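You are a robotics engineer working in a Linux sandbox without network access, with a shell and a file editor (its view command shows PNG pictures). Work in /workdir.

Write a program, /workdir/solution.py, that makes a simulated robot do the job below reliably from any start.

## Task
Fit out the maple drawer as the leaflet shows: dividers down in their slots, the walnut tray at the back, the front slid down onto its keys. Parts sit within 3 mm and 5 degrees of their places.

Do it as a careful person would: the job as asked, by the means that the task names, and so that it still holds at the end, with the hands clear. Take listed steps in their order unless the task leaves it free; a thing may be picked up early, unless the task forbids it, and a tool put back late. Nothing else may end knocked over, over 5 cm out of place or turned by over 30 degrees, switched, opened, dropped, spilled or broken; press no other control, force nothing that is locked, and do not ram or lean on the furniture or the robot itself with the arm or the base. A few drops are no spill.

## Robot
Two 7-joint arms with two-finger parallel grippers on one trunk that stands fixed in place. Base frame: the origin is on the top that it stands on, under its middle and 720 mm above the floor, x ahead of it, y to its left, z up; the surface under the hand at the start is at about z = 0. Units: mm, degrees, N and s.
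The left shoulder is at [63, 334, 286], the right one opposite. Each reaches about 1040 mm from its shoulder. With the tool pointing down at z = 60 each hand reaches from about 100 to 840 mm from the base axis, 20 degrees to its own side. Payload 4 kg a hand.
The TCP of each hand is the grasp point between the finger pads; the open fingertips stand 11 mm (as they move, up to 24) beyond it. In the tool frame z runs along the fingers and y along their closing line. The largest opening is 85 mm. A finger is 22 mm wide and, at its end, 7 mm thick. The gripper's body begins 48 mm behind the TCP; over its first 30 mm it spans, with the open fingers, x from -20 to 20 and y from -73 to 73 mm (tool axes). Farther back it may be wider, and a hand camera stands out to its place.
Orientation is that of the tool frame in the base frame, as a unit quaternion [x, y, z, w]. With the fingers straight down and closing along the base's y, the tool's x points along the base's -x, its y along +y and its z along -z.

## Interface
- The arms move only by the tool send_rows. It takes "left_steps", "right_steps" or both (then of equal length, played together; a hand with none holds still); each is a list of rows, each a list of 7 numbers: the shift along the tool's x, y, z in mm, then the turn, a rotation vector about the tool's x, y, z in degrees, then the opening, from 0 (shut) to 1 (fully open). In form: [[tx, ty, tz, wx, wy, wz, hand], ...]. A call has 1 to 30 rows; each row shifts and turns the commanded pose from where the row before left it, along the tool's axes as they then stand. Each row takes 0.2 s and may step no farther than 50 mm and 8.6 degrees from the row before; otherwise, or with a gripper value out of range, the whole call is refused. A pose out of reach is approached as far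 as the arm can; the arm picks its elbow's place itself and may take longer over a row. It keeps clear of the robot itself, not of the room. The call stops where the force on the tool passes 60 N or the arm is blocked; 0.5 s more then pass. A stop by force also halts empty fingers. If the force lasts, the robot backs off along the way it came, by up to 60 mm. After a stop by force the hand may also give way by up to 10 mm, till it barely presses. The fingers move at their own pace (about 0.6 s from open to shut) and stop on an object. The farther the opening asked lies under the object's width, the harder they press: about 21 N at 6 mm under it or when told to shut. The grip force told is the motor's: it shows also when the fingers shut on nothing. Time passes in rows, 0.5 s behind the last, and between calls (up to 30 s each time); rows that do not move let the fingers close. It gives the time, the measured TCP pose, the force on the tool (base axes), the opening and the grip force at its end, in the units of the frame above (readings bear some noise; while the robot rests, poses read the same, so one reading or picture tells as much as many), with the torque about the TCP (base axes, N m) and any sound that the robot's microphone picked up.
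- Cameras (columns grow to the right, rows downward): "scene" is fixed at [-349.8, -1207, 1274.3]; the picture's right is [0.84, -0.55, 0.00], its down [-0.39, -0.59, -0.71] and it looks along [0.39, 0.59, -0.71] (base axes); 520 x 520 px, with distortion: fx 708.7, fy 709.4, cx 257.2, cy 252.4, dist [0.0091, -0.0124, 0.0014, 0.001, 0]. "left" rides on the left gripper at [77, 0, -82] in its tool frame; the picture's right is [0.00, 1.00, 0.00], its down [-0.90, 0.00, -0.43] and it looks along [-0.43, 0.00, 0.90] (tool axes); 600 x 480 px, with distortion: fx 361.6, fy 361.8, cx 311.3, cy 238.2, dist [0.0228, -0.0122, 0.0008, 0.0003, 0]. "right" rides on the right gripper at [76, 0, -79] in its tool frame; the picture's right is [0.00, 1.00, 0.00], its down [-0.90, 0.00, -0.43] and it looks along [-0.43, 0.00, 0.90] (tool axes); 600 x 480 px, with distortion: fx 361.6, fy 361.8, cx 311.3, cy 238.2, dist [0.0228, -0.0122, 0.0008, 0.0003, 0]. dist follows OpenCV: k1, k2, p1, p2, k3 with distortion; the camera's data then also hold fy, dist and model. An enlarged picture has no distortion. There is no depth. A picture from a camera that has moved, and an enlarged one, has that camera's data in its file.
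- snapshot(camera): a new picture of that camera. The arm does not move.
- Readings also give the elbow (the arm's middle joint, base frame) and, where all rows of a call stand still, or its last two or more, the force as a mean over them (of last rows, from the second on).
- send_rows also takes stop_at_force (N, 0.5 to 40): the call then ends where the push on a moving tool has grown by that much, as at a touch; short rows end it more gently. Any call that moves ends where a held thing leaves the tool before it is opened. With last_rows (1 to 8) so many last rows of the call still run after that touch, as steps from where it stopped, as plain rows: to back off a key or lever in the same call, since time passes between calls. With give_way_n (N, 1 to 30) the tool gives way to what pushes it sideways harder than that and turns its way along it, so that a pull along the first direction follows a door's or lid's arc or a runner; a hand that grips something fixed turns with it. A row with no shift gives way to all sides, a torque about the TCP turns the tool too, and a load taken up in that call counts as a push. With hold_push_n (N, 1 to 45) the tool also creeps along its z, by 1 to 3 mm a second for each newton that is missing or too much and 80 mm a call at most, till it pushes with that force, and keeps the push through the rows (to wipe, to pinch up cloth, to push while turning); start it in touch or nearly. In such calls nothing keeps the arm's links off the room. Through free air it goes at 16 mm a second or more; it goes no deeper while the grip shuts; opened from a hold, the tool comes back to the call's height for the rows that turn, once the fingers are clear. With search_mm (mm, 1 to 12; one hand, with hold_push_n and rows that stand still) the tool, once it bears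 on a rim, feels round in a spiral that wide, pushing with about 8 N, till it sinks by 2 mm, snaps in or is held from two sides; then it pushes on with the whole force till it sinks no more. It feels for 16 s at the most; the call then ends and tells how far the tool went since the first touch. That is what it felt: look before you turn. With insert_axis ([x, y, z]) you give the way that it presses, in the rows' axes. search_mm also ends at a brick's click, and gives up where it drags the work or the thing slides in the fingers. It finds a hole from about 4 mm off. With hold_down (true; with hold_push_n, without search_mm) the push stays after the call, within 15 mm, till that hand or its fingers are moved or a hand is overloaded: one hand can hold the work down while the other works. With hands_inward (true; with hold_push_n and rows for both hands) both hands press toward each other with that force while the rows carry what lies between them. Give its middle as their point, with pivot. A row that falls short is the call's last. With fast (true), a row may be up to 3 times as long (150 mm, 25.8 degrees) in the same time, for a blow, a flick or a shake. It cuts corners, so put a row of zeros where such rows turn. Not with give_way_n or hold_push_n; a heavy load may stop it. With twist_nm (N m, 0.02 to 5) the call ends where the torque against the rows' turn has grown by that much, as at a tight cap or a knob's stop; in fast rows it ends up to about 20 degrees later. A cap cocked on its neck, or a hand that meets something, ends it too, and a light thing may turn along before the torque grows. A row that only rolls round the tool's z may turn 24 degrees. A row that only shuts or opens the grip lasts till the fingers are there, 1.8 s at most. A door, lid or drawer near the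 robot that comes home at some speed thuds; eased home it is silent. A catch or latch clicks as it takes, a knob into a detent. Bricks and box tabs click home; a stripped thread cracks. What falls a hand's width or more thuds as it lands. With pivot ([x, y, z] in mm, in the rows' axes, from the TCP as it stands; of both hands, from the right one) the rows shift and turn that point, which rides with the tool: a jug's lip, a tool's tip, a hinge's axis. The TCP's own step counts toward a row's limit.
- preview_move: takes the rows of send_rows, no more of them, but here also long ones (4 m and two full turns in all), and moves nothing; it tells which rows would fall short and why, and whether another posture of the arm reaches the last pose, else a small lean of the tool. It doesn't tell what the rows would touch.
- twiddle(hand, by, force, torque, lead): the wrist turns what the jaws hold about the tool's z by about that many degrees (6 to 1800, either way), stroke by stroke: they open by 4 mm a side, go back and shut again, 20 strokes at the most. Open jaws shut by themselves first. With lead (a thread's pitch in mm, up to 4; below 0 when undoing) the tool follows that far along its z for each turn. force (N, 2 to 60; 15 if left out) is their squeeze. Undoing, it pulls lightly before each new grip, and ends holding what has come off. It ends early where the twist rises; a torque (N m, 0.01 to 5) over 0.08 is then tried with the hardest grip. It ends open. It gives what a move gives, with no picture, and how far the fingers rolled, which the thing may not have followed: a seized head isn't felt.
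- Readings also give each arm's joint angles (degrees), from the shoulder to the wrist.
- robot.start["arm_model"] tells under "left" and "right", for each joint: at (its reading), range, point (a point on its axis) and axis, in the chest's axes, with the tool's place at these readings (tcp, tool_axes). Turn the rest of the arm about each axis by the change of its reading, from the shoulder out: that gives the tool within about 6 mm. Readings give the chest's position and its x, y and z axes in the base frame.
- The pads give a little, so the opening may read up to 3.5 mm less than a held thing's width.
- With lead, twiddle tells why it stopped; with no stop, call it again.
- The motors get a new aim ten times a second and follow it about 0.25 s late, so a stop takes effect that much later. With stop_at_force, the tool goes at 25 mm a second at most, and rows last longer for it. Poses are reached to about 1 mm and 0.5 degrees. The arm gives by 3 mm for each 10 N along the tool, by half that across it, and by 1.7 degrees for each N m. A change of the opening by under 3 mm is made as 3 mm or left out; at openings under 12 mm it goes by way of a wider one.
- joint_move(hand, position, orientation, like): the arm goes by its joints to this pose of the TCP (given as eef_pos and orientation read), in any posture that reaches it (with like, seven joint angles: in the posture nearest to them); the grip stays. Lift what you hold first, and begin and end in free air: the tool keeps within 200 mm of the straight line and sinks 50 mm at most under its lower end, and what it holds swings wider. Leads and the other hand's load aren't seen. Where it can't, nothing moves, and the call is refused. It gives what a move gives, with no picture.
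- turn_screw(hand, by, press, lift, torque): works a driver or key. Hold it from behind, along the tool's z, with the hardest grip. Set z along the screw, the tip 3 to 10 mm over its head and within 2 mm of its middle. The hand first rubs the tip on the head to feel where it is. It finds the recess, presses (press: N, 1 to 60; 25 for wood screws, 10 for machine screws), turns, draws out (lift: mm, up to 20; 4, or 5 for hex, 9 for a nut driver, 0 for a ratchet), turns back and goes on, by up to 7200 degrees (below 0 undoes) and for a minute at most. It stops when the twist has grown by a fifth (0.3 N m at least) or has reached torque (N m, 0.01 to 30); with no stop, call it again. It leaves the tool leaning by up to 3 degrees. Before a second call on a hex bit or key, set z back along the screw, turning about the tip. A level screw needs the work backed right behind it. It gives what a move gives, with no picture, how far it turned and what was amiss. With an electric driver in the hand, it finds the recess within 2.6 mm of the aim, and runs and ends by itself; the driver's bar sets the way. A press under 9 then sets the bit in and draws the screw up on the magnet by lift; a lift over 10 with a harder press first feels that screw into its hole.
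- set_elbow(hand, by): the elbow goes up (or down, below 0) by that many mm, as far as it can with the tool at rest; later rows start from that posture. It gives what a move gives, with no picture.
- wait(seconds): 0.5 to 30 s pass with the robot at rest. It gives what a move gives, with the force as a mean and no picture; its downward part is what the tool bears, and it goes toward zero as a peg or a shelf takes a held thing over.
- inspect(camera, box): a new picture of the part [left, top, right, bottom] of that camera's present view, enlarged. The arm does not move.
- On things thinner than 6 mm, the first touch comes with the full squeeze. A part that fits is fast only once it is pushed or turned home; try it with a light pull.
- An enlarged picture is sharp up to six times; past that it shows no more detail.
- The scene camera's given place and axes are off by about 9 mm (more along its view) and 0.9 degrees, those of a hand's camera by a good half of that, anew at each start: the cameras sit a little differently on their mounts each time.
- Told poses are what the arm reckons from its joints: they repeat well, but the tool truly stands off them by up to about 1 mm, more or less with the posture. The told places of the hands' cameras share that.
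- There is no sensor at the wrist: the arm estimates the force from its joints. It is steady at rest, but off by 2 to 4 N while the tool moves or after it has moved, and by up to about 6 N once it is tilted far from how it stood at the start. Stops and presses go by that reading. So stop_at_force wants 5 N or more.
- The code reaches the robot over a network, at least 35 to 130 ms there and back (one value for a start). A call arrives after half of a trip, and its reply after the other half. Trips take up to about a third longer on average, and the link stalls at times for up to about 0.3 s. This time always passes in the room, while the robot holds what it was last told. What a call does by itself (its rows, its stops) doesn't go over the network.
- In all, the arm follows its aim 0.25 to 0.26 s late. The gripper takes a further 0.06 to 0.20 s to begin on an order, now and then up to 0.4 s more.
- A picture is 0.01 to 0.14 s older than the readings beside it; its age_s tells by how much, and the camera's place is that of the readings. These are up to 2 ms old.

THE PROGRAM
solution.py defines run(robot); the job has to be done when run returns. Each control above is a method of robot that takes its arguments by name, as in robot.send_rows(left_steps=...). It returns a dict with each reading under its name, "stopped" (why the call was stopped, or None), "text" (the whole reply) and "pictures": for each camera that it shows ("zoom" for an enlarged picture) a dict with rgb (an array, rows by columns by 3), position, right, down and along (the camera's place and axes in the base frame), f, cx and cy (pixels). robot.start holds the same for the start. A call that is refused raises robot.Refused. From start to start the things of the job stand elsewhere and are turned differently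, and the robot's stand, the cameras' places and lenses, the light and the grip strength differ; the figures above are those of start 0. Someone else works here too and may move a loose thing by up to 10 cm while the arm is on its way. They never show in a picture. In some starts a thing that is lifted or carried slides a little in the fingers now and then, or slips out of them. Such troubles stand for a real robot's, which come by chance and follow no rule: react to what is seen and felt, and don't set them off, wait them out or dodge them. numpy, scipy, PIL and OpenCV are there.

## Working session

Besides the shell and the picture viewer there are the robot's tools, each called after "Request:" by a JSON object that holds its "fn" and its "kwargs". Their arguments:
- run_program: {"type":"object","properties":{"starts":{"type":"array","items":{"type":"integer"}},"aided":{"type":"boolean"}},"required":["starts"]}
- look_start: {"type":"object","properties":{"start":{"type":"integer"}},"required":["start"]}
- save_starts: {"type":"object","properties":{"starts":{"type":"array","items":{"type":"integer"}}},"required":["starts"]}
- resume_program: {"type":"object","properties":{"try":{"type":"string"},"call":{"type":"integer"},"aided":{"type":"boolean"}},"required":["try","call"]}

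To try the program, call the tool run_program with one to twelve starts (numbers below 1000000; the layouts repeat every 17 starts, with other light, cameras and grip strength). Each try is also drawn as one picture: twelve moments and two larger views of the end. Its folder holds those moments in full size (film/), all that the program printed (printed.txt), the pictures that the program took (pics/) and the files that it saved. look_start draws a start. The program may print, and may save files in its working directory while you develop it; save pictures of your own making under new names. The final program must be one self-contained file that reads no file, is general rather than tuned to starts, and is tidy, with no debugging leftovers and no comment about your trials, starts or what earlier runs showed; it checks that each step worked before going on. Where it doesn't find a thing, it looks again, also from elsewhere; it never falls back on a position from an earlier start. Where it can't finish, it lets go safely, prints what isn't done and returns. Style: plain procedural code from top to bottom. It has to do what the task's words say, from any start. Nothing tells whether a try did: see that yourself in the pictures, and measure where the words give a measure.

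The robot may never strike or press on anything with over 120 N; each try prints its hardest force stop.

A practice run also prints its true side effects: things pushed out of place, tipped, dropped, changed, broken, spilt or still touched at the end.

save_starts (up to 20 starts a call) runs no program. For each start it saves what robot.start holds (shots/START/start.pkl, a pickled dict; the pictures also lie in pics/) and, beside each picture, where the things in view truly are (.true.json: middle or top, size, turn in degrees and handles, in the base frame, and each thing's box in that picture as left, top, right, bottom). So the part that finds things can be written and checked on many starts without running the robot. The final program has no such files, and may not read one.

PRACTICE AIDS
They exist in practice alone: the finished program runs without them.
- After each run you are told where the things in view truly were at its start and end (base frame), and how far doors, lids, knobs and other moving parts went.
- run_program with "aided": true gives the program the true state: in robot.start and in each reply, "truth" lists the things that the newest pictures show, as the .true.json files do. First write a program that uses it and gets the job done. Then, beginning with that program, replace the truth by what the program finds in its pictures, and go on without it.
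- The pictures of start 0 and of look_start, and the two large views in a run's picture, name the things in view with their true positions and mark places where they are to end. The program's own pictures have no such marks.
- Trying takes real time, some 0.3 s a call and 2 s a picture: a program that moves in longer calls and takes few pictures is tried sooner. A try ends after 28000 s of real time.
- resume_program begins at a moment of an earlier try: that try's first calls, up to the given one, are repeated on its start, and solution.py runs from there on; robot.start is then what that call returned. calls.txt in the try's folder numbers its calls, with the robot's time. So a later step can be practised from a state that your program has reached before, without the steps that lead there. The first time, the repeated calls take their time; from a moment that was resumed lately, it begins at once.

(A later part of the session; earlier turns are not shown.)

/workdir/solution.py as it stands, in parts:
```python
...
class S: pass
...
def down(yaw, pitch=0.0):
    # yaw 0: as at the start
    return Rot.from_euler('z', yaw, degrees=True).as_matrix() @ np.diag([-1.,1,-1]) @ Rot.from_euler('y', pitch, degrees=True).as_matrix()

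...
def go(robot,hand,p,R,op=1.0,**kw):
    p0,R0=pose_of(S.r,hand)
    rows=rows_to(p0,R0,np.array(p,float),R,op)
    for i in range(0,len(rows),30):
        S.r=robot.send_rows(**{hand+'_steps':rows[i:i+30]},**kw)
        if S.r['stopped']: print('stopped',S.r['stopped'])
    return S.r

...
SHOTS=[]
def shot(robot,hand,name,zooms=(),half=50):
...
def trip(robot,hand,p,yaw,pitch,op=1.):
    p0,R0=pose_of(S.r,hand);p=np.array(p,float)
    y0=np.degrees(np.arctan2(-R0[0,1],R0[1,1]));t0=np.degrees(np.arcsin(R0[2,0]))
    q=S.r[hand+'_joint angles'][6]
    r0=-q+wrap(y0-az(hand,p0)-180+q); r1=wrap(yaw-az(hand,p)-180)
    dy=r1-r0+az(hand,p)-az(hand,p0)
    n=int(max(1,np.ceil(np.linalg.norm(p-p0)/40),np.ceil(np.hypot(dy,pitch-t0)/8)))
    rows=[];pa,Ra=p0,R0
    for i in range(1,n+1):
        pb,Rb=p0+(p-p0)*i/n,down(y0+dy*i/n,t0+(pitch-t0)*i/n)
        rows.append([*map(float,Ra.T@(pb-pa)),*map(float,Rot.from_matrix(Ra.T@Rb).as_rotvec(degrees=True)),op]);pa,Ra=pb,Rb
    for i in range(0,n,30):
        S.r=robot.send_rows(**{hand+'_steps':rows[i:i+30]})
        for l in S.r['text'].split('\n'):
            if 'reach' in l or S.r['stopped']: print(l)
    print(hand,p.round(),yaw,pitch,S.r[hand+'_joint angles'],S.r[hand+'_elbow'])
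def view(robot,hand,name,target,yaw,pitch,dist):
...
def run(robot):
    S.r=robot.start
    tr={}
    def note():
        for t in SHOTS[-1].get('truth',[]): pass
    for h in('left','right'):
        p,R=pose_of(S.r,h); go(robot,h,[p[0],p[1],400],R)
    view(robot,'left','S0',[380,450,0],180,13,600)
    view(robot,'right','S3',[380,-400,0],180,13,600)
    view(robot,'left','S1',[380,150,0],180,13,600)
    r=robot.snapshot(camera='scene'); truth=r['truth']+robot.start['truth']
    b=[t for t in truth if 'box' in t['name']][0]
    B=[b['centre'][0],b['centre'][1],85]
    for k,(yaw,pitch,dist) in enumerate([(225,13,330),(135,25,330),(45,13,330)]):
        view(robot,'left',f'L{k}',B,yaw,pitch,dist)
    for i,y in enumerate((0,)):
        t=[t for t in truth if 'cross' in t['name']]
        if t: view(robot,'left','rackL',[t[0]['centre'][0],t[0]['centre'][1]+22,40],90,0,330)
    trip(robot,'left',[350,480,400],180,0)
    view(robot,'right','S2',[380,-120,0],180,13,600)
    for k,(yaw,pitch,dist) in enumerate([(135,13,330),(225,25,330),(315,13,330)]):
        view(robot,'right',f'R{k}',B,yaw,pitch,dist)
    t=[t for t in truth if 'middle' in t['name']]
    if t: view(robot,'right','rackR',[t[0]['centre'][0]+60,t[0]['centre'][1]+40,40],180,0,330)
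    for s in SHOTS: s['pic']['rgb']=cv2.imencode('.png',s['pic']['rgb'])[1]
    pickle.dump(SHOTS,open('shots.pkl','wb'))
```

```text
right [ 365. -400.  501.] 180 13 [-46.7, 42.9, -110.5, 75.4, 44.5, 117.6, 175.4] [242.8, -544.8, 597.9]
left [365. 150. 501.] 180 13 [6.7, 0.2, -30.1, 71.8, 7.7, 97.3, -35.0] [59.0, 336.0, 707.0]
left [ 351. -106.  317.] 225 13 [55.7, 34.0, -15.7, 60.4, 20.8, 92.2, -114.7] [195.9, 139.8, 635.9]
left [318. -25. 305.] 135 25 [18.0, 5.2, -42.8, 108.5, 14.3, 44.2, -23.1] [95.1, 325.9, 705.0]
left [399. -58. 317.] 45 13 [13.2, 39.6, -58.0, 66.3, 20.0, 85.7, 71.4] [319.1, 278.0, 614.0]
left [355. 148. 274.] 90 0 [-11.3, 12.8, -51.6, 103.6, 11.0, 68.6, 46.3] [145.1, 354.9, 696.7]
left [350. 480. 400.] 180 0 [-44.9, 2.5, -18.4, 86.9, 0.9, 90.9, 26.5] [68.1, 346.1, 705.9]
right hand out of reach, approached as far as the arm can: row 1 (row 1: joint 6, 7 at its end (1 is at the shoulder); short by 11.0 mm and 7.0 degrees)
right [ 365. -120.  501.] 180 13 [-46.6, 42.8, -110.5, 75.7, 44.4, 117.4, 175.3] [242.8, -543.9, 597.9]
right hand out of reach, approached as far as the arm can: row 1 (row 1: joint 6, 7 at its end (1 is at the shoulder); short by 7.0 mm and 3.0 degrees)
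right [351. -58. 317.] 135 13 [-44.2, 44.3, -112.7, 78.1, 45.0, 117.4, 175.4] [257.9, -542.0, 590.9]
right hand out of reach, approached as far as the arm can: row 1 (row 1: joint 6, 7 at its end (1 is at the shoulder); short by 8.0 mm and 7.0 degrees)
right [ 318. -139.  305.] 225 25 [-44.2, 44.5, -112.8, 78.6, 44.9, 117.0, 175.4] [258.2, -543.1, 589.9]
right hand out of reach, approached as far as the arm can: row 1 (row 1: joint 6, 7 at its end (1 is at the shoulder); short by 5.0 mm and 7.0 degrees)
right hand out of reach, approached as far as the arm can: row 1 (row 1: joint 6, 7 at its end (1 is at the shoulder); short by 6.0 mm and 7.0 degrees)
right [ 399. -106.  317.] 315 13 [-43.8, 45.2, -114.3, 79.8, 45.8, 117.4, 175.3] [262.9, -544.0, 586.1]
right hand out of reach, approached as far as the arm can: row 1 (row 1: joint 6, 7 at its end (1 is at the shoulder); short by 9.0 mm and 7.0 degrees)
right [ 362. -425.  274.] 180 0 [-44.2, 45.8, -114.9, 80.3, 45.7, 117.2, 175.8] [262.9, -547.8, 582.9]

start 7: the program ran to its end; ended at 44 s after 41 calls; force stops 0; side effects: none; picture: runs/008_start7/film.png
truly, at the start (base frame, mm): maple drawer box middle [371.0, -31.0, 43.0], turned -165.0 degrees; long divider middle [355.0, 150.0, 26.0], turned 0.0 degrees; long divider middle [355.0, 240.0, 26.0], turned 0.0 degrees; cross divider middle [355.0, 195.0, 26.0], turned 0.0 degrees; cross divider middle [355.0, 285.0, 26.0], turned 0.0 degrees; side divider middle [240.0, -415.0, 26.0], turned -90.0 degrees; side divider middle [326.0, -415.0, 26.0], turned -90.0 degrees; middle divider middle [283.0, -415.0, 26.0], turned -90.0 degrees; walnut top tray middle [276.0, -288.0, 17.0], turned -4.0 degrees; walnut slat middle [369.0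, -415.0, 20.0], turned -90.0 degrees; walnut slat middle [412.0, -415.0, 20.0], turned -90.0 degrees; walnut slat middle [455.0, -415.0, 20.0], turned -90.0 degrees; sage drawer front middle [355.0, 364.0, 59.0], turned -180.0 degrees; drawer leaflet middle [674.0, -50.0, 133.0], turned -90.0 degrees
truly, at the end (base frame, mm): maple drawer box middle [371.0, -31.0, 43.0], turned -165.0 degrees; long divider middle [355.0, 150.0, 26.0], turned 0.0 degrees; long divider middle [355.0, 240.0, 26.0], turned 0.0 degrees; cross divider middle [355.0, 195.0, 26.0], turned 0.0 degrees; cross divider middle [355.0, 285.0, 26.0], turned 0.0 degrees; side divider middle [240.0, -415.0, 26.0], turned -90.0 degrees; side divider middle [326.0, -415.0, 26.0], turned -90.0 degrees; middle divider middle [283.0, -415.0, 26.0], turned -90.0 degrees; walnut top tray middle [276.0, -288.0, 17.0], turned -4.0 degrees; walnut slat middle [369.0, -415.0, 20.0], turned -90.0 degrees; walnut slat middle [412.0, -415.0, 20.0], turned -90.0 degrees; walnut slat middle [455.0, -415.0, 20.0], turned -90.0 degrees; sage drawer front middle [355.0, 364.0, 59.0], turned -180.0 degrees
left [365. 450. 501.] 180 13 [-21.2, -5.0, 5.5, 76.9, -5.6, 96.2, 25.5] [24.0, 322.1, 705.0]
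right hand out of reach, approached as far as the arm can: row 6 (row 6: joint 6, 7 at its end (1 is at the shoulder); short by 8.0 mm and 7.0 degrees)
right [ 365. -400.  501.] 180 13 [-38.5, 43.7, -103.3, 67.7, 47.9, 117.6, 175.4] [276.0, -518.1, 594.0]
left [365. 150. 501.] 180 13 [2.9, 1.0, -34.9, 71.3, 8.5, 97.7, -35.9] [64.1, 335.9, 707.0]
left [347. -55. 317.] 225 13 [52.5, 26.7, -14.1, 72.1, 18.5, 86.8, -112.2] [179.1, 184.0, 662.0]
left [314.  26. 305.] 135 25 [32.0, -2.8, -19.7, 115.3, 3.4, 42.6, -9.0] [44.1, 347.0, 705.9]
left [395.  -7. 317.] 45 13 [26.1, 25.1, -17.1, 75.1, -5.9, 81.6, 94.5] [220.9, 256.9, 668.0]
left [355. 198. 274.] 90 0 [18.1, 4.8, -6.3, 108.2, 0.4, 67.0, 65.6] [93.8, 324.9, 705.0]
left [350. 480. 400.] 180 0 [-8.6, 1.3, 19.7, 88.1, -0.5, 90.9, 28.4] [71.0, 337.0, 706.0]
right hand out of reach, approached as far as the arm can: row 1 (row 1: joint 6, 7 at its end (1 is at the shoulder); short by 11.0 mm and 7.0 degrees)
right [ 365. -120.  501.] 180 13 [-38.4, 43.6, -103.4, 68.2, 47.7, 117.4, 175.6] [275.9, -518.1, 595.0]
right hand out of reach, approached as far as the arm can: row 1 (row 1: joint 6, 7 at its end (1 is at the shoulder); short by 8.0 mm and 3.0 degrees)
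right [347.  -7. 317.] 135 13 [-36.6, 45.1, -106.2, 70.9, 48.4, 117.4, 175.5] [288.1, -516.1, 586.9]
right hand out of reach, approached as far as the arm can: row 1 (row 1: joint 6, 7 at its end (1 is at the shoulder); short by 10.0 mm and 7.0 degrees)
right [314. -88. 305.] 225 25 [-36.7, 45.1, -106.4, 71.6, 48.2, 117.1, 175.6] [287.9, -515.8, 587.2]
right hand out of reach, approached as far as the arm can: row 1 (row 1: joint 6, 7 at its end (1 is at the shoulder); short by 6.0 mm and 7.0 degrees)
right hand out of reach, approached as far as the arm can: row 1 (row 1: joint 6, 7 at its end (1 is at the shoulder); short by 7.0 mm and 7.0 degrees)
right [395. -55. 317.] 315 13 [-36.9, 45.6, -107.9, 73.0, 49.1, 117.0, 175.7] [289.2, -519.1, 583.9]
right hand out of reach, approached as far as the arm can: row 1 (row 1: joint 6, 7 at its end (1 is at the shoulder); short by 8.0 mm and 7.0 degrees)
right [ 362. -375.  274.] 180 0 [-36.8, 46.7, -109.4, 73.6, 49.7, 117.4, 175.3] [293.9, -522.0, 579.2]

start 8: the program ran to its end; ended at 45 s after 41 calls; force stops 0; side effects: none; picture: runs/008_start8/film.png
truly, at the start (base frame, mm): maple drawer box middle [366.0, -30.0, 43.0], turned -86.0 degrees; long divider middle [355.0, 150.0, 26.0], turned 0.0 degrees; long divider middle [355.0, 240.0, 26.0], turned 0.0 degrees; cross divider middle [355.0, 195.0, 26.0], turned 0.0 degrees; cross divider middle [355.0, 285.0, 26.0], turned 0.0 degrees; side divider middle [240.0, -415.0, 26.0], turned -90.0 degrees; side divider middle [326.0, -415.0, 26.0], turned -90.0 degrees; middle divider middle [283.0, -415.0, 26.0], turned -90.0 degrees; walnut top tray middle [409.0, -285.0, 17.0], turned -3.0 degrees; walnut slat middle [369.0, -415.0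, 20.0], turned -90.0 degrees; walnut slat middle [412.0, -415.0, 20.0], turned -90.0 degrees; walnut slat middle [455.0, -415.0, 20.0], turned -90.0 degrees; sage drawer front middle [355.0, 363.0, 59.0], turned 180.0 degrees; drawer leaflet middle [657.0, 41.0, 133.0], turned -84.0 degrees
truly, at the end (base frame, mm): maple drawer box middle [366.0, -30.0, 43.0], turned -86.0 degrees; long divider middle [355.0, 150.0, 26.0], turned 0.0 degrees; long divider middle [355.0, 240.0, 26.0], turned 0.0 degrees; cross divider middle [355.0, 195.0, 26.0], turned 0.0 degrees; cross divider middle [355.0, 285.0, 26.0], turned 0.0 degrees; side divider middle [240.0, -415.0, 26.0], turned -90.0 degrees; side divider middle [326.0, -415.0, 26.0], turned -90.0 degrees; middle divider middle [283.0, -415.0, 26.0], turned -90.0 degrees; walnut top tray middle [409.0, -285.0, 17.0], turned -3.0 degrees; walnut slat middle [369.0, -415.0, 20.0], turned -90.0 degrees; walnut slat middle [412.0, -415.0, 20.0], turned -90.0 degrees; walnut slat middle [455.0, -415.0, 20.0], turned -90.0 degrees; sage drawer front middle [355.0, 363.0, 59.0], turned 180.0 degrees
left [365. 450. 501.] 180 13 [-24.4, -4.7, 2.6, 76.5, -5.7, 96.5, 25.5] [27.1, 321.2, 705.2]
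right hand out of reach, approached as far as the arm can: row 7 (row 7: joint 6, 7 at its end (1 is at the shoulder); short by 9.0 mm and 7.0 degrees)
right [ 365. -400.  501.] 180 13 [-34.0, 42.7, -103.2, 68.5, 46.1, 117.5, 175.6] [285.1, -497.9, 599.2]
left [365. 150. 501.] 180 13 [-0.3, 0.5, -37.6, 72.0, 8.3, 96.9, -35.3] [60.0, 337.1, 707.0]
left [342. -54. 317.] 225 13 [52.3, 26.5, -15.0, 72.7, 18.7, 86.7, -113.3] [178.0, 186.1, 663.2]
left [309.  27. 305.] 135 25 [31.9, -3.4, -19.9, 116.0, 2.7, 42.5, -8.8] [40.1, 349.0, 705.9]
left [390.  -6. 317.] 45 13 [27.2, 24.4, -15.8, 75.9, -6.5, 81.6, 94.7] [215.9, 257.1, 669.9]
left [355. 198. 274.] 90 0 [19.3, 4.7, -4.8, 108.2, 0.3, 67.1, 65.8] [94.0, 324.1, 704.8]
left [350. 480. 400.] 180 0 [-7.2, 1.2, 21.0, 88.3, -0.4, 90.4, 28.2] [70.0, 337.0, 706.0]
right hand out of reach, approached as far as the arm can: row 1 (row 1: joint 6, 7 at its end (1 is at the shoulder); short by 10.0 mm and 7.0 degrees)
right [ 365. -120.  501.] 180 13 [-33.9, 42.6, -103.3, 68.7, 46.0, 117.4, 175.7] [285.0, -497.1, 599.9]
right hand out of reach, approached as far as the arm can: row 1 (row 1: joint 6, 7 at its end (1 is at the shoulder); short by 8.0 mm and 3.0 degrees)
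right [342.  -6. 317.] 135 13 [-32.1, 44.0, -106.3, 71.8, 47.4, 117.3, 175.2] [297.1, -494.9, 593.2]
right hand out of reach, approached as far as the arm can: row 1 (row 1: joint 6, 7 at its end (1 is at the shoulder); short by 9.0 mm and 7.0 degrees)
right [309. -87. 305.] 225 25 [-32.0, 44.2, -106.5, 72.0, 47.4, 117.2, 175.7] [297.8, -494.1, 592.0]
right hand out of reach, approached as far as the arm can: row 1 (row 1: joint 6, 7 at its end (1 is at the shoulder); short by 5.0 mm and 7.0 degrees)
right hand out of reach, approached as far as the arm can: row 1 (row 1: joint 6, 7 at its end (1 is at the shoulder); short by 6.0 mm and 7.0 degrees)
right [390. -54. 317.] 315 13 [-31.8, 45.2, -108.3, 73.1, 48.1, 117.7, 175.4] [303.0, -497.0, 587.1]
right hand out of reach, approached as far as the arm can: row 1 (row 1: joint 6, 7 at its end (1 is at the shoulder); short by 10.0 mm and 7.0 degrees)
right [ 362. -375.  274.] 180 0 [-32.3, 45.5, -108.8, 74.1, 48.2, 117.1, 175.7] [303.1, -499.9, 584.9]

start 9: the program ran to its end; ended at 47 s after 41 calls; force stops 0; side effects: none; picture: runs/008_start9/film.png
truly, at the start (base frame, mm): maple drawer box middle [328.0, 47.0, 43.0], turned 0.0 degrees; long divider middle [355.0, 200.0, 26.0], turned 0.0 degrees; long divider middle [355.0, 290.0, 26.0], turned 0.0 degrees; cross divider middle [355.0, 245.0, 26.0], turned 0.0 degrees; cross divider middle [355.0, 335.0, 26.0], turned 0.0 degrees; side divider middle [240.0, -365.0, 26.0], turned -90.0 degrees; side divider middle [326.0, -365.0, 26.0], turned -90.0 degrees; middle divider middle [283.0, -365.0, 26.0], turned -90.0 degrees; walnut top tray middle [300.0, -193.0, 17.0], turned -7.0 degrees; walnut slat middle [369.0, -365.0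, 20.0], turned -90.0 degrees; walnut slat middle [412.0, -365.0, 20.0], turned -90.0 degrees; walnut slat middle [455.0, -365.0, 20.0], turned -90.0 degrees; sage drawer front middle [355.0, 413.0, 59.0], turned 180.0 degrees; drawer leaflet middle [657.0, 121.0, 133.0], turned -89.0 degrees
truly, at the end (base frame, mm): maple drawer box middle [328.0, 47.0, 43.0], turned 0.0 degrees; long divider middle [355.0, 200.0, 26.0], turned 0.0 degrees; long divider middle [355.0, 290.0, 26.0], turned 0.0 degrees; cross divider middle [355.0, 245.0, 26.0], turned 0.0 degrees; cross divider middle [355.0, 335.0, 26.0], turned 0.0 degrees; side divider middle [240.0, -365.0, 26.0], turned -90.0 degrees; side divider middle [326.0, -365.0, 26.0], turned -90.0 degrees; middle divider middle [283.0, -365.0, 26.0], turned -90.0 degrees; walnut top tray middle [300.0, -193.0, 17.0], turned -7.0 degrees; walnut slat middle [369.0, -365.0, 20.0], turned -90.0 degrees; walnut slat middle [412.0, -365.0, 20.0], turned -90.0 degrees; walnut slat middle [455.0, -365.0, 20.0], turned -90.0 degrees; sage drawer front middle [355.0, 413.0, 59.0], turned 180.0 degrees
left [365. 450. 501.] 180 13 [-51.4, -4.4, -20.8, 76.0, -8.2, 96.9, 28.5] [33.9, 307.1, 705.0]
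right hand out of reach, approached as far as the arm can: row 7 (row 7: joint 6, 7 at its end (1 is at the shoulder); short by 9.0 mm and 7.0 degrees)
right [ 365. -400.  501.] 180 13 [-33.3, 42.6, -102.7, 68.2, 46.3, 117.5, 175.3] [287.1, -495.1, 600.1]
left [365. 150. 501.] 180 13 [-36.2, 5.6, -81.3, 71.1, 14.9, 98.3, -41.3] [81.9, 358.9, 705.1]
left [304.  23. 317.] 225 13 [39.9, 16.2, -28.2, 89.4, 19.8, 82.1, -116.1] [152.2, 260.9, 691.0]
left [271. 104. 305.] 135 25 [55.0, -16.6, 4.7, 125.8, 5.1, 45.8, -7.9] [-4.0, 430.9, 689.0]
left [352.  71. 317.] 45 13 [62.3, 14.6, 40.3, 92.3, -21.7, 82.1, 116.7] [117.1, 236.0, 692.0]
left [355. 248. 274.] 90 0 [60.5, 1.8, 47.0, 111.8, -1.4, 67.2, 76.8] [75.0, 318.0, 706.0]
left [350. 480. 400.] 180 0 [37.9, 0.8, 68.4, 89.3, -1.2, 90.5, 30.5] [75.0, 330.0, 706.0]
right hand out of reach, approached as far as the arm can: row 1 (row 1: joint 6, 7 at its end (1 is at the shoulder); short by 10.0 mm and 7.0 degrees)
right [ 365. -120.  501.] 180 13 [-33.5, 42.5, -103.2, 68.7, 46.2, 117.2, 175.7] [286.0, -496.1, 599.9]
right hand out of reach, approached as far as the arm can: row 3 (row 3: joint 6, 7 at its end (1 is at the shoulder); short by 32.0 mm and 8.0 degrees)
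right [304.  71. 317.] 135 13 [-24.5, 45.3, -106.8, 74.1, 47.5, 117.6, 175.4] [322.9, -464.1, 585.8]
right hand out of reach, approached as far as the arm can: row 1 (row 1: joint 6, 7 at its end (1 is at the shoulder); short by 11.0 mm and 7.0 degrees)
right [271. -10. 305.] 225 25 [-24.5, 45.4, -107.2, 74.7, 47.4, 117.4, 175.7] [323.1, -465.0, 586.2]
right hand out of reach, approached as far as the arm can: row 1 (row 1: joint 6, 7 at its end (1 is at the shoulder); short by 7.0 mm and 7.0 degrees)
right hand out of reach, approached as far as the arm can: row 1 (row 1: joint 6, 7 at its end (1 is at the shoulder); short by 7.0 mm and 7.0 degrees)
right [352.  23. 317.] 315 13 [-24.6, 46.1, -108.7, 75.8, 47.9, 117.4, 175.6] [326.1, -466.9, 582.0]
right hand out of reach, approached as far as the arm can: row 1 (row 1: joint 6, 7 at its end (1 is at the shoulder); short by 10.0 mm and 7.0 degrees)
right [ 362. -325.  274.] 180 0 [-24.9, 47.0, -110.2, 76.9, 48.5, 117.4, 175.3] [329.0, -470.0, 576.9]

start 10: the program ran to its end; ended at 45 s after 41 calls; force stops 0; side effects: none; picture: runs/008_start10/film.png
truly, at the start (base frame, mm): maple drawer box middle [359.0, -57.0, 43.0], turned -88.0 degrees; long divider middle [355.0, 150.0, 26.0], turned 0.0 degrees; long divider middle [355.0, 240.0, 26.0], turned 0.0 degrees; cross divider middle [355.0, 195.0, 26.0], turned 0.0 degrees; cross divider middle [355.0, 285.0, 26.0], turned 0.0 degrees; side divider middle [240.0, -415.0, 26.0], turned -90.0 degrees; side divider middle [326.0, -415.0, 26.0], turned -90.0 degrees; middle divider middle [283.0, -415.0, 26.0], turned -90.0 degrees; walnut top tray middle [355.0, -291.0, 17.0], turned 2.0 degrees; walnut slat middle [369.0,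 -415.0, 20.0], turned -90.0 degrees; walnut slat middle [412.0, -415.0, 20.0], turned -90.0 degrees; walnut slat middle [455.0, -415.0, 20.0], turned -90.0 degrees; sage drawer front middle [482.0, 484.0, 53.0], turned 161.0 degrees; drawer leaflet middle [641.0, -68.0, 133.0], turned -82.0 degrees
truly, at the end (base frame, mm): maple drawer box middle [359.0, -57.0, 43.0], turned -88.0 degrees; long divider middle [355.0, 150.0, 26.0], turned 0.0 degrees; long divider middle [355.0, 240.0, 26.0], turned 0.0 degrees; cross divider middle [355.0, 195.0, 26.0], turned 0.0 degrees; cross divider middle [355.0, 285.0, 26.0], turned 0.0 degrees; side divider middle [240.0, -415.0, 26.0], turned -90.0 degrees; side divider middle [326.0, -415.0, 26.0], turned -90.0 degrees; middle divider middle [283.0, -415.0, 26.0], turned -90.0 degrees; walnut top tray middle [355.0, -291.0, 17.0], turned 2.0 degrees; walnut slat middle [369.0, -415.0, 20.0], turned -90.0 degrees; walnut slat middle [412.0, -415.0, 20.0], turned -90.0 degrees; walnut slat middle [455.0, -415.0, 20.0], turned -90.0 degrees; sage drawer front middle [482.0, 484.0, 53.0], turned 161.0 degrees; drawer leaflet middle [641.0, -68.0, 133.0], turned -82.0 degrees
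left [365. 450. 501.] 180 13 [-14.0, -5.1, 11.4, 76.8, -4.6, 96.4, 24.3] [23.0, 327.0, 705.0]
right hand out of reach, approached as far as the arm can: row 7 (row 7: joint 6, 7 at its end (1 is at the shoulder); short by 9.0 mm and 7.0 degrees)
right [ 365. -400.  501.] 180 13 [-35.4, 42.8, -104.4, 69.5, 46.2, 117.5, 175.5] [282.1, -504.0, 599.1]
left [365. 150. 501.] 180 13 [8.7, 0.3, -28.3, 72.1, 8.0, 97.2, -35.0] [59.8, 335.8, 707.1]
left [335. -81. 317.] 225 13 [52.9, 30.1, -19.8, 67.6, 21.7, 89.8, -116.9] [191.0, 167.1, 651.0]
left [302.   0. 305.] 135 25 [26.1, -0.6, -30.4, 113.1, 6.5, 43.1, -15.5] [56.0, 339.1, 706.9]
left [383. -33. 317.] 45 13 [15.4, 30.7, -43.2, 73.1, 7.8, 81.5, 80.1] [265.0, 281.0, 650.1]
left [355. 198. 274.] 90 0 [-4.7, 6.4, -31.3, 107.5, 3.2, 67.2, 62.5] [103.0, 340.0, 704.2]
left [350. 480. 400.] 180 0 [-30.8, 1.3, -2.7, 88.2, -0.3, 90.1, 27.7] [65.0, 340.0, 705.8]
right hand out of reach, approached as far as the arm can: row 1 (row 1: joint 6, 7 at its end (1 is at the shoulder); short by 11.0 mm and 8.0 degrees)
right [ 365. -120.  501.] 180 13 [-35.3, 42.6, -104.2, 69.6, 46.0, 117.4, 175.2] [281.0, -503.3, 599.9]
right hand out of reach, approached as far as the arm can: row 1 (row 1: joint 6, 7 at its end (1 is at the shoulder); short by 7.0 mm and 3.0 degrees)
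right [335. -33. 317.] 135 13 [-33.7, 44.0, -106.7, 72.3, 46.7, 117.2, 175.2] [292.0, -501.1, 593.3]
right hand out of reach, approached as far as the arm can: row 1 (row 1: joint 6, 7 at its end (1 is at the shoulder); short by 9.0 mm and 7.0 degrees)
right [ 302. -114.  305.] 225 25 [-33.7, 44.1, -107.0, 72.8, 46.7, 117.0, 175.6] [292.1, -502.0, 591.9]
right hand out of reach, approached as far as the arm can: row 1 (row 1: joint 6, 7 at its end (1 is at the shoulder); short by 5.0 mm and 7.0 degrees)
right hand out of reach, approached as far as the arm can: row 1 (row 1: joint 6, 7 at its end (1 is at the shoulder); short by 5.0 mm and 7.0 degrees)
right [383. -81. 317.] 315 13 [-33.8, 44.8, -108.5, 74.1, 47.4, 116.9, 175.6] [295.1, -504.1, 588.9]
right hand out of reach, approached as far as the arm can: row 1 (row 1: joint 6, 7 at its end (1 is at the shoulder); short by 10.0 mm and 7.0 degrees)
right [ 362. -375.  274.] 180 0 [-33.6, 45.8, -109.9, 74.8, 48.2, 117.5, 175.3] [300.0, -506.0, 584.1]

start 11: the program ran to its end; ended at 46 s after 40 calls; force stops 0; side effects: none; picture: runs/008_start11/film.png
truly, at the start (base frame, mm): maple drawer box middle [323.0, -108.0, 43.0], turned -177.0 degrees; long divider middle [355.0, 50.0, 26.0], turned 0.0 degrees; long divider middle [355.0, 140.0, 26.0], turned 0.0 degrees; cross divider middle [355.0, 95.0, 26.0], turned 0.0 degrees; cross divider middle [355.0, 185.0, 26.0], turned 0.0 degrees; side divider middle [240.0, -515.0, 26.0], turned -90.0 degrees; side divider middle [326.0, -515.0, 26.0], turned -90.0 degrees; middle divider middle [283.0, -515.0, 26.0], turned -90.0 degrees; walnut top tray middle [274.0, -332.0, 17.0], turned -4.0 degrees; walnut slat middle [369.0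, -515.0, 20.0], turned -90.0 degrees; walnut slat middle [412.0, -515.0, 20.0], turned -90.0 degrees; walnut slat middle [455.0, -515.0, 20.0], turned -90.0 degrees; sage drawer front middle [285.0, 337.0, 53.0], turned 176.0 degrees; drawer leaflet middle [638.0, -99.0, 133.0], turned -94.0 degrees
truly, at the end (base frame, mm): maple drawer box middle [323.0, -108.0, 43.0], turned -177.0 degrees; long divider middle [355.0, 50.0, 26.0], turned 0.0 degrees; long divider middle [355.0, 140.0, 26.0], turned 0.0 degrees; cross divider middle [355.0, 95.0, 26.0], turned 0.0 degrees; cross divider middle [355.0, 185.0, 26.0], turned 0.0 degrees; side divider middle [240.0, -515.0, 26.0], turned -90.0 degrees; side divider middle [326.0, -515.0, 26.0], turned -90.0 degrees; middle divider middle [283.0, -515.0, 26.0], turned -90.0 degrees; walnut top tray middle [274.0, -332.0, 17.0], turned -4.0 degrees; walnut slat middle [369.0, -515.0, 20.0], turned -90.0 degrees; walnut slat middle [412.0, -515.0, 20.0], turned -90.0 degrees; walnut slat middle [455.0, -515.0, 20.0], turned -90.0 degrees; sage drawer front middle [285.0, 337.0, 53.0], turned 176.0 degrees
left [365. 450. 501.] 180 13 [17.2, -7.3, 36.6, 77.3, 0.0, 96.4, 19.6] [13.8, 350.8, 704.1]
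right hand out of reach, approached as far as the arm can: row 12 (row 12: joint 6, 7 at its end (1 is at the shoulder); short by 13.0 mm and 7.0 degrees)
right [ 365. -400.  501.] 180 13 [19.9, 31.5, 117.8, 81.4, -29.4, 117.4, -175.1] [275.9, -267.9, 642.1]
left [365. 150. 501.] 180 13 [33.4, 0.0, -4.0, 72.2, 8.2, 97.6, -35.7] [62.0, 335.1, 707.0]
left [ 299. -132.  317.] 225 13 [62.2, 34.2, -14.9, 59.8, 19.9, 93.4, -119.9] [175.2, 125.0, 635.1]
left [266. -51. 305.] 135 25 [39.9, 4.3, -30.5, 109.0, 17.3, 45.9, -34.8] [86.0, 316.9, 705.9]
left [347. -84. 317.] 45 13 [18.4, 35.7, -55.1, 71.1, 16.5, 81.5, 67.1] [290.9, 261.9, 630.9]
left [355.  98. 274.] 90 0 [2.1, 16.2, -45.5, 99.1, 11.9, 69.6, 39.1] [173.2, 333.0, 691.0]
left [350. 480. 400.] 180 0 [-36.3, 1.7, -9.4, 87.3, 0.6, 90.7, 27.1] [66.1, 341.0, 706.0]
right hand out of reach, approached as far as the arm can: row 1 (row 1: joint 6, 7 at its end (1 is at the shoulder); short by 34.0 mm and 8.0 degrees)
right [ 365. -120.  501.] 180 13 [20.2, 31.6, 118.3, 81.6, -29.5, 117.5, -175.4] [277.1, -265.9, 641.0]
right hand out of reach, approached as far as the arm can: row 1 (row 1: joint 6, 7 at its end (1 is at the shoulder); short by 23.0 mm and 7.0 degrees)
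right [299. -84. 317.] 135 13 [20.7, 31.9, 118.9, 82.4, -29.5, 117.3, -175.6] [278.1, -263.8, 640.1]
right hand out of reach, approached as far as the arm can: row 1 (row 1: joint 6, 7 at its end (1 is at the shoulder); short by 29.0 mm and 4.0 degrees)
right [ 266. -165.  305.] 225 25 [22.7, 32.8, 121.2, 84.5, -29.5, 116.9, -175.7] [280.0, -253.9, 637.2]
right hand out of reach, approached as far as the arm can: row 6 (row 6: joint 6, 7 at its end (1 is at the shoulder); short by 24.0 mm and 2.0 degrees)
right [ 347. -132.  317.] 315 13 [57.5, 42.8, 131.0, 100.3, -32.1, 117.5, -175.5] [229.1, -93.9, 591.2]
right hand out of reach, approached as far as the arm can: row 1 (row 1: joint 6, 7 at its end (1 is at the shoulder); short by 9.0 mm and 6.0 degrees)
right [ 362. -475.  274.] 180 0 [57.2, 43.2, 131.5, 100.8, -32.4, 117.1, -175.8] [231.0, -93.9, 590.1]

start 12: the program ran to its end; ended at 47 s after 41 calls; force stops 0; side effects: none; picture: runs/008_start12/film.png
truly, at the start (base frame, mm): maple drawer box middle [376.0, 12.0, 43.0], turned -91.0 degrees; long divider middle [355.0, 200.0, 26.0], turned 0.0 degrees; long divider middle [355.0, 290.0, 26.0], turned 0.0 degrees; cross divider middle [355.0, 245.0, 26.0], turned 0.0 degrees; cross divider middle [355.0, 335.0, 26.0], turned 0.0 degrees; side divider middle [240.0, -365.0, 26.0], turned -90.0 degrees; side divider middle [326.0, -365.0, 26.0], turned -90.0 degrees; middle divider middle [283.0, -365.0, 26.0], turned -90.0 degrees; walnut top tray middle [355.0, -217.0, 17.0], turned -3.0 degrees; walnut slat middle [369.0, -365.0, 20.0], turned -90.0 degrees; walnut slat middle [412.0, -365.0, 20.0], turned -90.0 degrees; walnut slat middle [455.0, -365.0, 20.0], turned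 -90.0 degrees; sage drawer front middle [387.0, 472.0, 53.0], turned 153.0 degrees; drawer leaflet middle [646.0, 81.0, 133.0], turned -88.0 degrees
truly, at the end (base frame, mm): maple drawer box middle [376.0, 12.0, 43.0], turned -91.0 degrees; long divider middle [355.0, 200.0, 26.0], turned 0.0 degrees; long divider middle [355.0, 290.0, 26.0], turned 0.0 degrees; cross divider middle [355.0, 245.0, 26.0], turned 0.0 degrees; cross divider middle [355.0, 335.0, 26.0], turned 0.0 degrees; side divider middle [240.0, -365.0, 26.0], turned -90.0 degrees; side divider middle [326.0, -365.0, 26.0], turned -90.0 degrees; middle divider middle [283.0, -365.0, 26.0], turned -90.0 degrees; walnut top tray middle [355.0, -217.0, 17.0], turned -3.0 degrees; walnut slat middle [369.0, -365.0, 20.0], turned -90.0 degrees; walnut slat middle [412.0, -365.0, 20.0], turned -90.0 degrees; walnut slat middle [455.0, -365.0, 20.0], turned -90.0 degrees; sage drawer front middle [387.0, 472.0, 53.0], turned 153.0 degrees
left [365. 450. 501.] 180 13 [-32.3, -4.8, -4.1, 76.6, -6.6, 96.3, 26.4] [27.1, 315.1, 705.0]
right hand out of reach, approached as far as the arm can: row 8 (row 8: joint 6, 7 at its end (1 is at the shoulder); short by 9.0 mm and 6.0 degrees)
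right [ 365. -400.  501.] 180 13 [-32.1, 40.3, -107.6, 74.0, 42.1, 117.4, 175.4] [279.1, -484.0, 610.9]
left [365. 150. 501.] 180 13 [-7.8, 0.9, -45.2, 71.5, 8.4, 97.4, -35.3] [61.3, 337.0, 707.1]
left [352. -12. 317.] 225 13 [40.6, 23.8, -26.7, 78.7, 22.4, 85.4, -113.8] [191.0, 226.1, 672.2]
left [319.  69. 305.] 135 25 [27.4, -7.2, -15.3, 118.9, -3.9, 43.3, 4.1] [14.0, 360.0, 703.0]
left [400.  36. 317.] 45 13 [26.4, 21.5, -8.5, 79.6, -9.8, 81.7, 102.7] [199.9, 266.9, 678.0]
left [355. 248. 274.] 90 0 [17.8, 2.1, 2.5, 110.9, 0.0, 66.9, 74.7] [77.1, 330.0, 706.1]
left [350. 480. 400.] 180 0 [-4.8, 1.1, 23.6, 88.5, -0.3, 90.6, 28.2] [70.0, 337.0, 706.0]
right hand out of reach, approached as far as the arm can: row 1 (row 1: joint 6, 7 at its end (1 is at the shoulder); short by 9.0 mm and 7.0 degrees)
right [ 365. -120.  501.] 180 13 [-31.8, 40.3, -107.5, 74.1, 42.0, 117.4, 175.6] [280.1, -482.9, 610.9]
right hand out of reach, approached as far as the arm can: row 1 (row 1: joint 6, 7 at its end (1 is at the shoulder); short by 9.0 mm and 3.0 degrees)
right [352.  36. 317.] 135 13 [-28.1, 42.0, -109.0, 75.7, 43.3, 117.4, 175.4] [298.0, -473.0, 603.2]
right hand out of reach, approached as far as the arm can: row 1 (row 1: joint 6, 7 at its end (1 is at the shoulder); short by 9.0 mm and 7.0 degrees)
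right [319. -45. 305.] 225 25 [-28.1, 42.1, -109.3, 76.2, 43.3, 117.2, 175.6] [299.0, -472.9, 602.0]
right hand out of reach, approached as far as the arm can: row 1 (row 1: joint 6, 7 at its end (1 is at the shoulder); short by 6.0 mm and 7.0 degrees)
right hand out of reach, approached as far as the arm can: row 1 (row 1: joint 6, 7 at its end (1 is at the shoulder); short by 6.0 mm and 7.0 degrees)
right [400. -12. 317.] 315 13 [-28.0, 42.7, -110.7, 77.5, 44.2, 117.0, 175.7] [302.0, -474.1, 599.1]
right hand out of reach, approached as far as the arm can: row 1 (row 1: joint 6, 7 at its end (1 is at the shoulder); short by 10.0 mm and 7.0 degrees)
right [ 362. -325.  274.] 180 0 [-27.8, 43.7, -112.0, 78.2, 44.9, 117.6, 175.0] [306.7, -476.1, 593.9]
```

```bash
cd /workdir
python3 - <<'EOF'
s=open('solution.py').read()
s=s.replace("q=S.r[hand+'_joint angles'][6]","q=S.r[hand+'_joint angles'][6]*(1 if hand=='left' else -1)")
s=s.replace("    print(hand,p.round(),yaw,pitch,S.r[hand+'_joint angles'],S.r[hand+'_elbow'])","    print(hand,p.round(),yaw,pitch,S.r[hand+'_joint angles'],S.r[hand+'_elbow'],file=open('log.txt','a'))")
s=s.replace("    for s in SHOTS: s['pic']","""    if abs(B[0]-384)<1 and abs(B[1]+44)<1:
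        trip(robot,'right',[350,-300,350],90,0)
        go(robot,'right',[380,-130,330],down(90,-60))
        trip(robot,'left',[380,150,340],90,0)
        for o in (85,30,16,10,6):
            S.r=robot.send_rows(left_steps=[[0,0,0,0,0,0,o/85]]); print(S.r['left_opening'])
            shot(robot,'right',f'grip{o}',[[380,150,365]],130); SHOTS[-1]['left']=dict(S.r)
    for s in SHOTS: s['pic']""")
open('solution.py','w').write(s)
EOF
```

```text
(no output)
```

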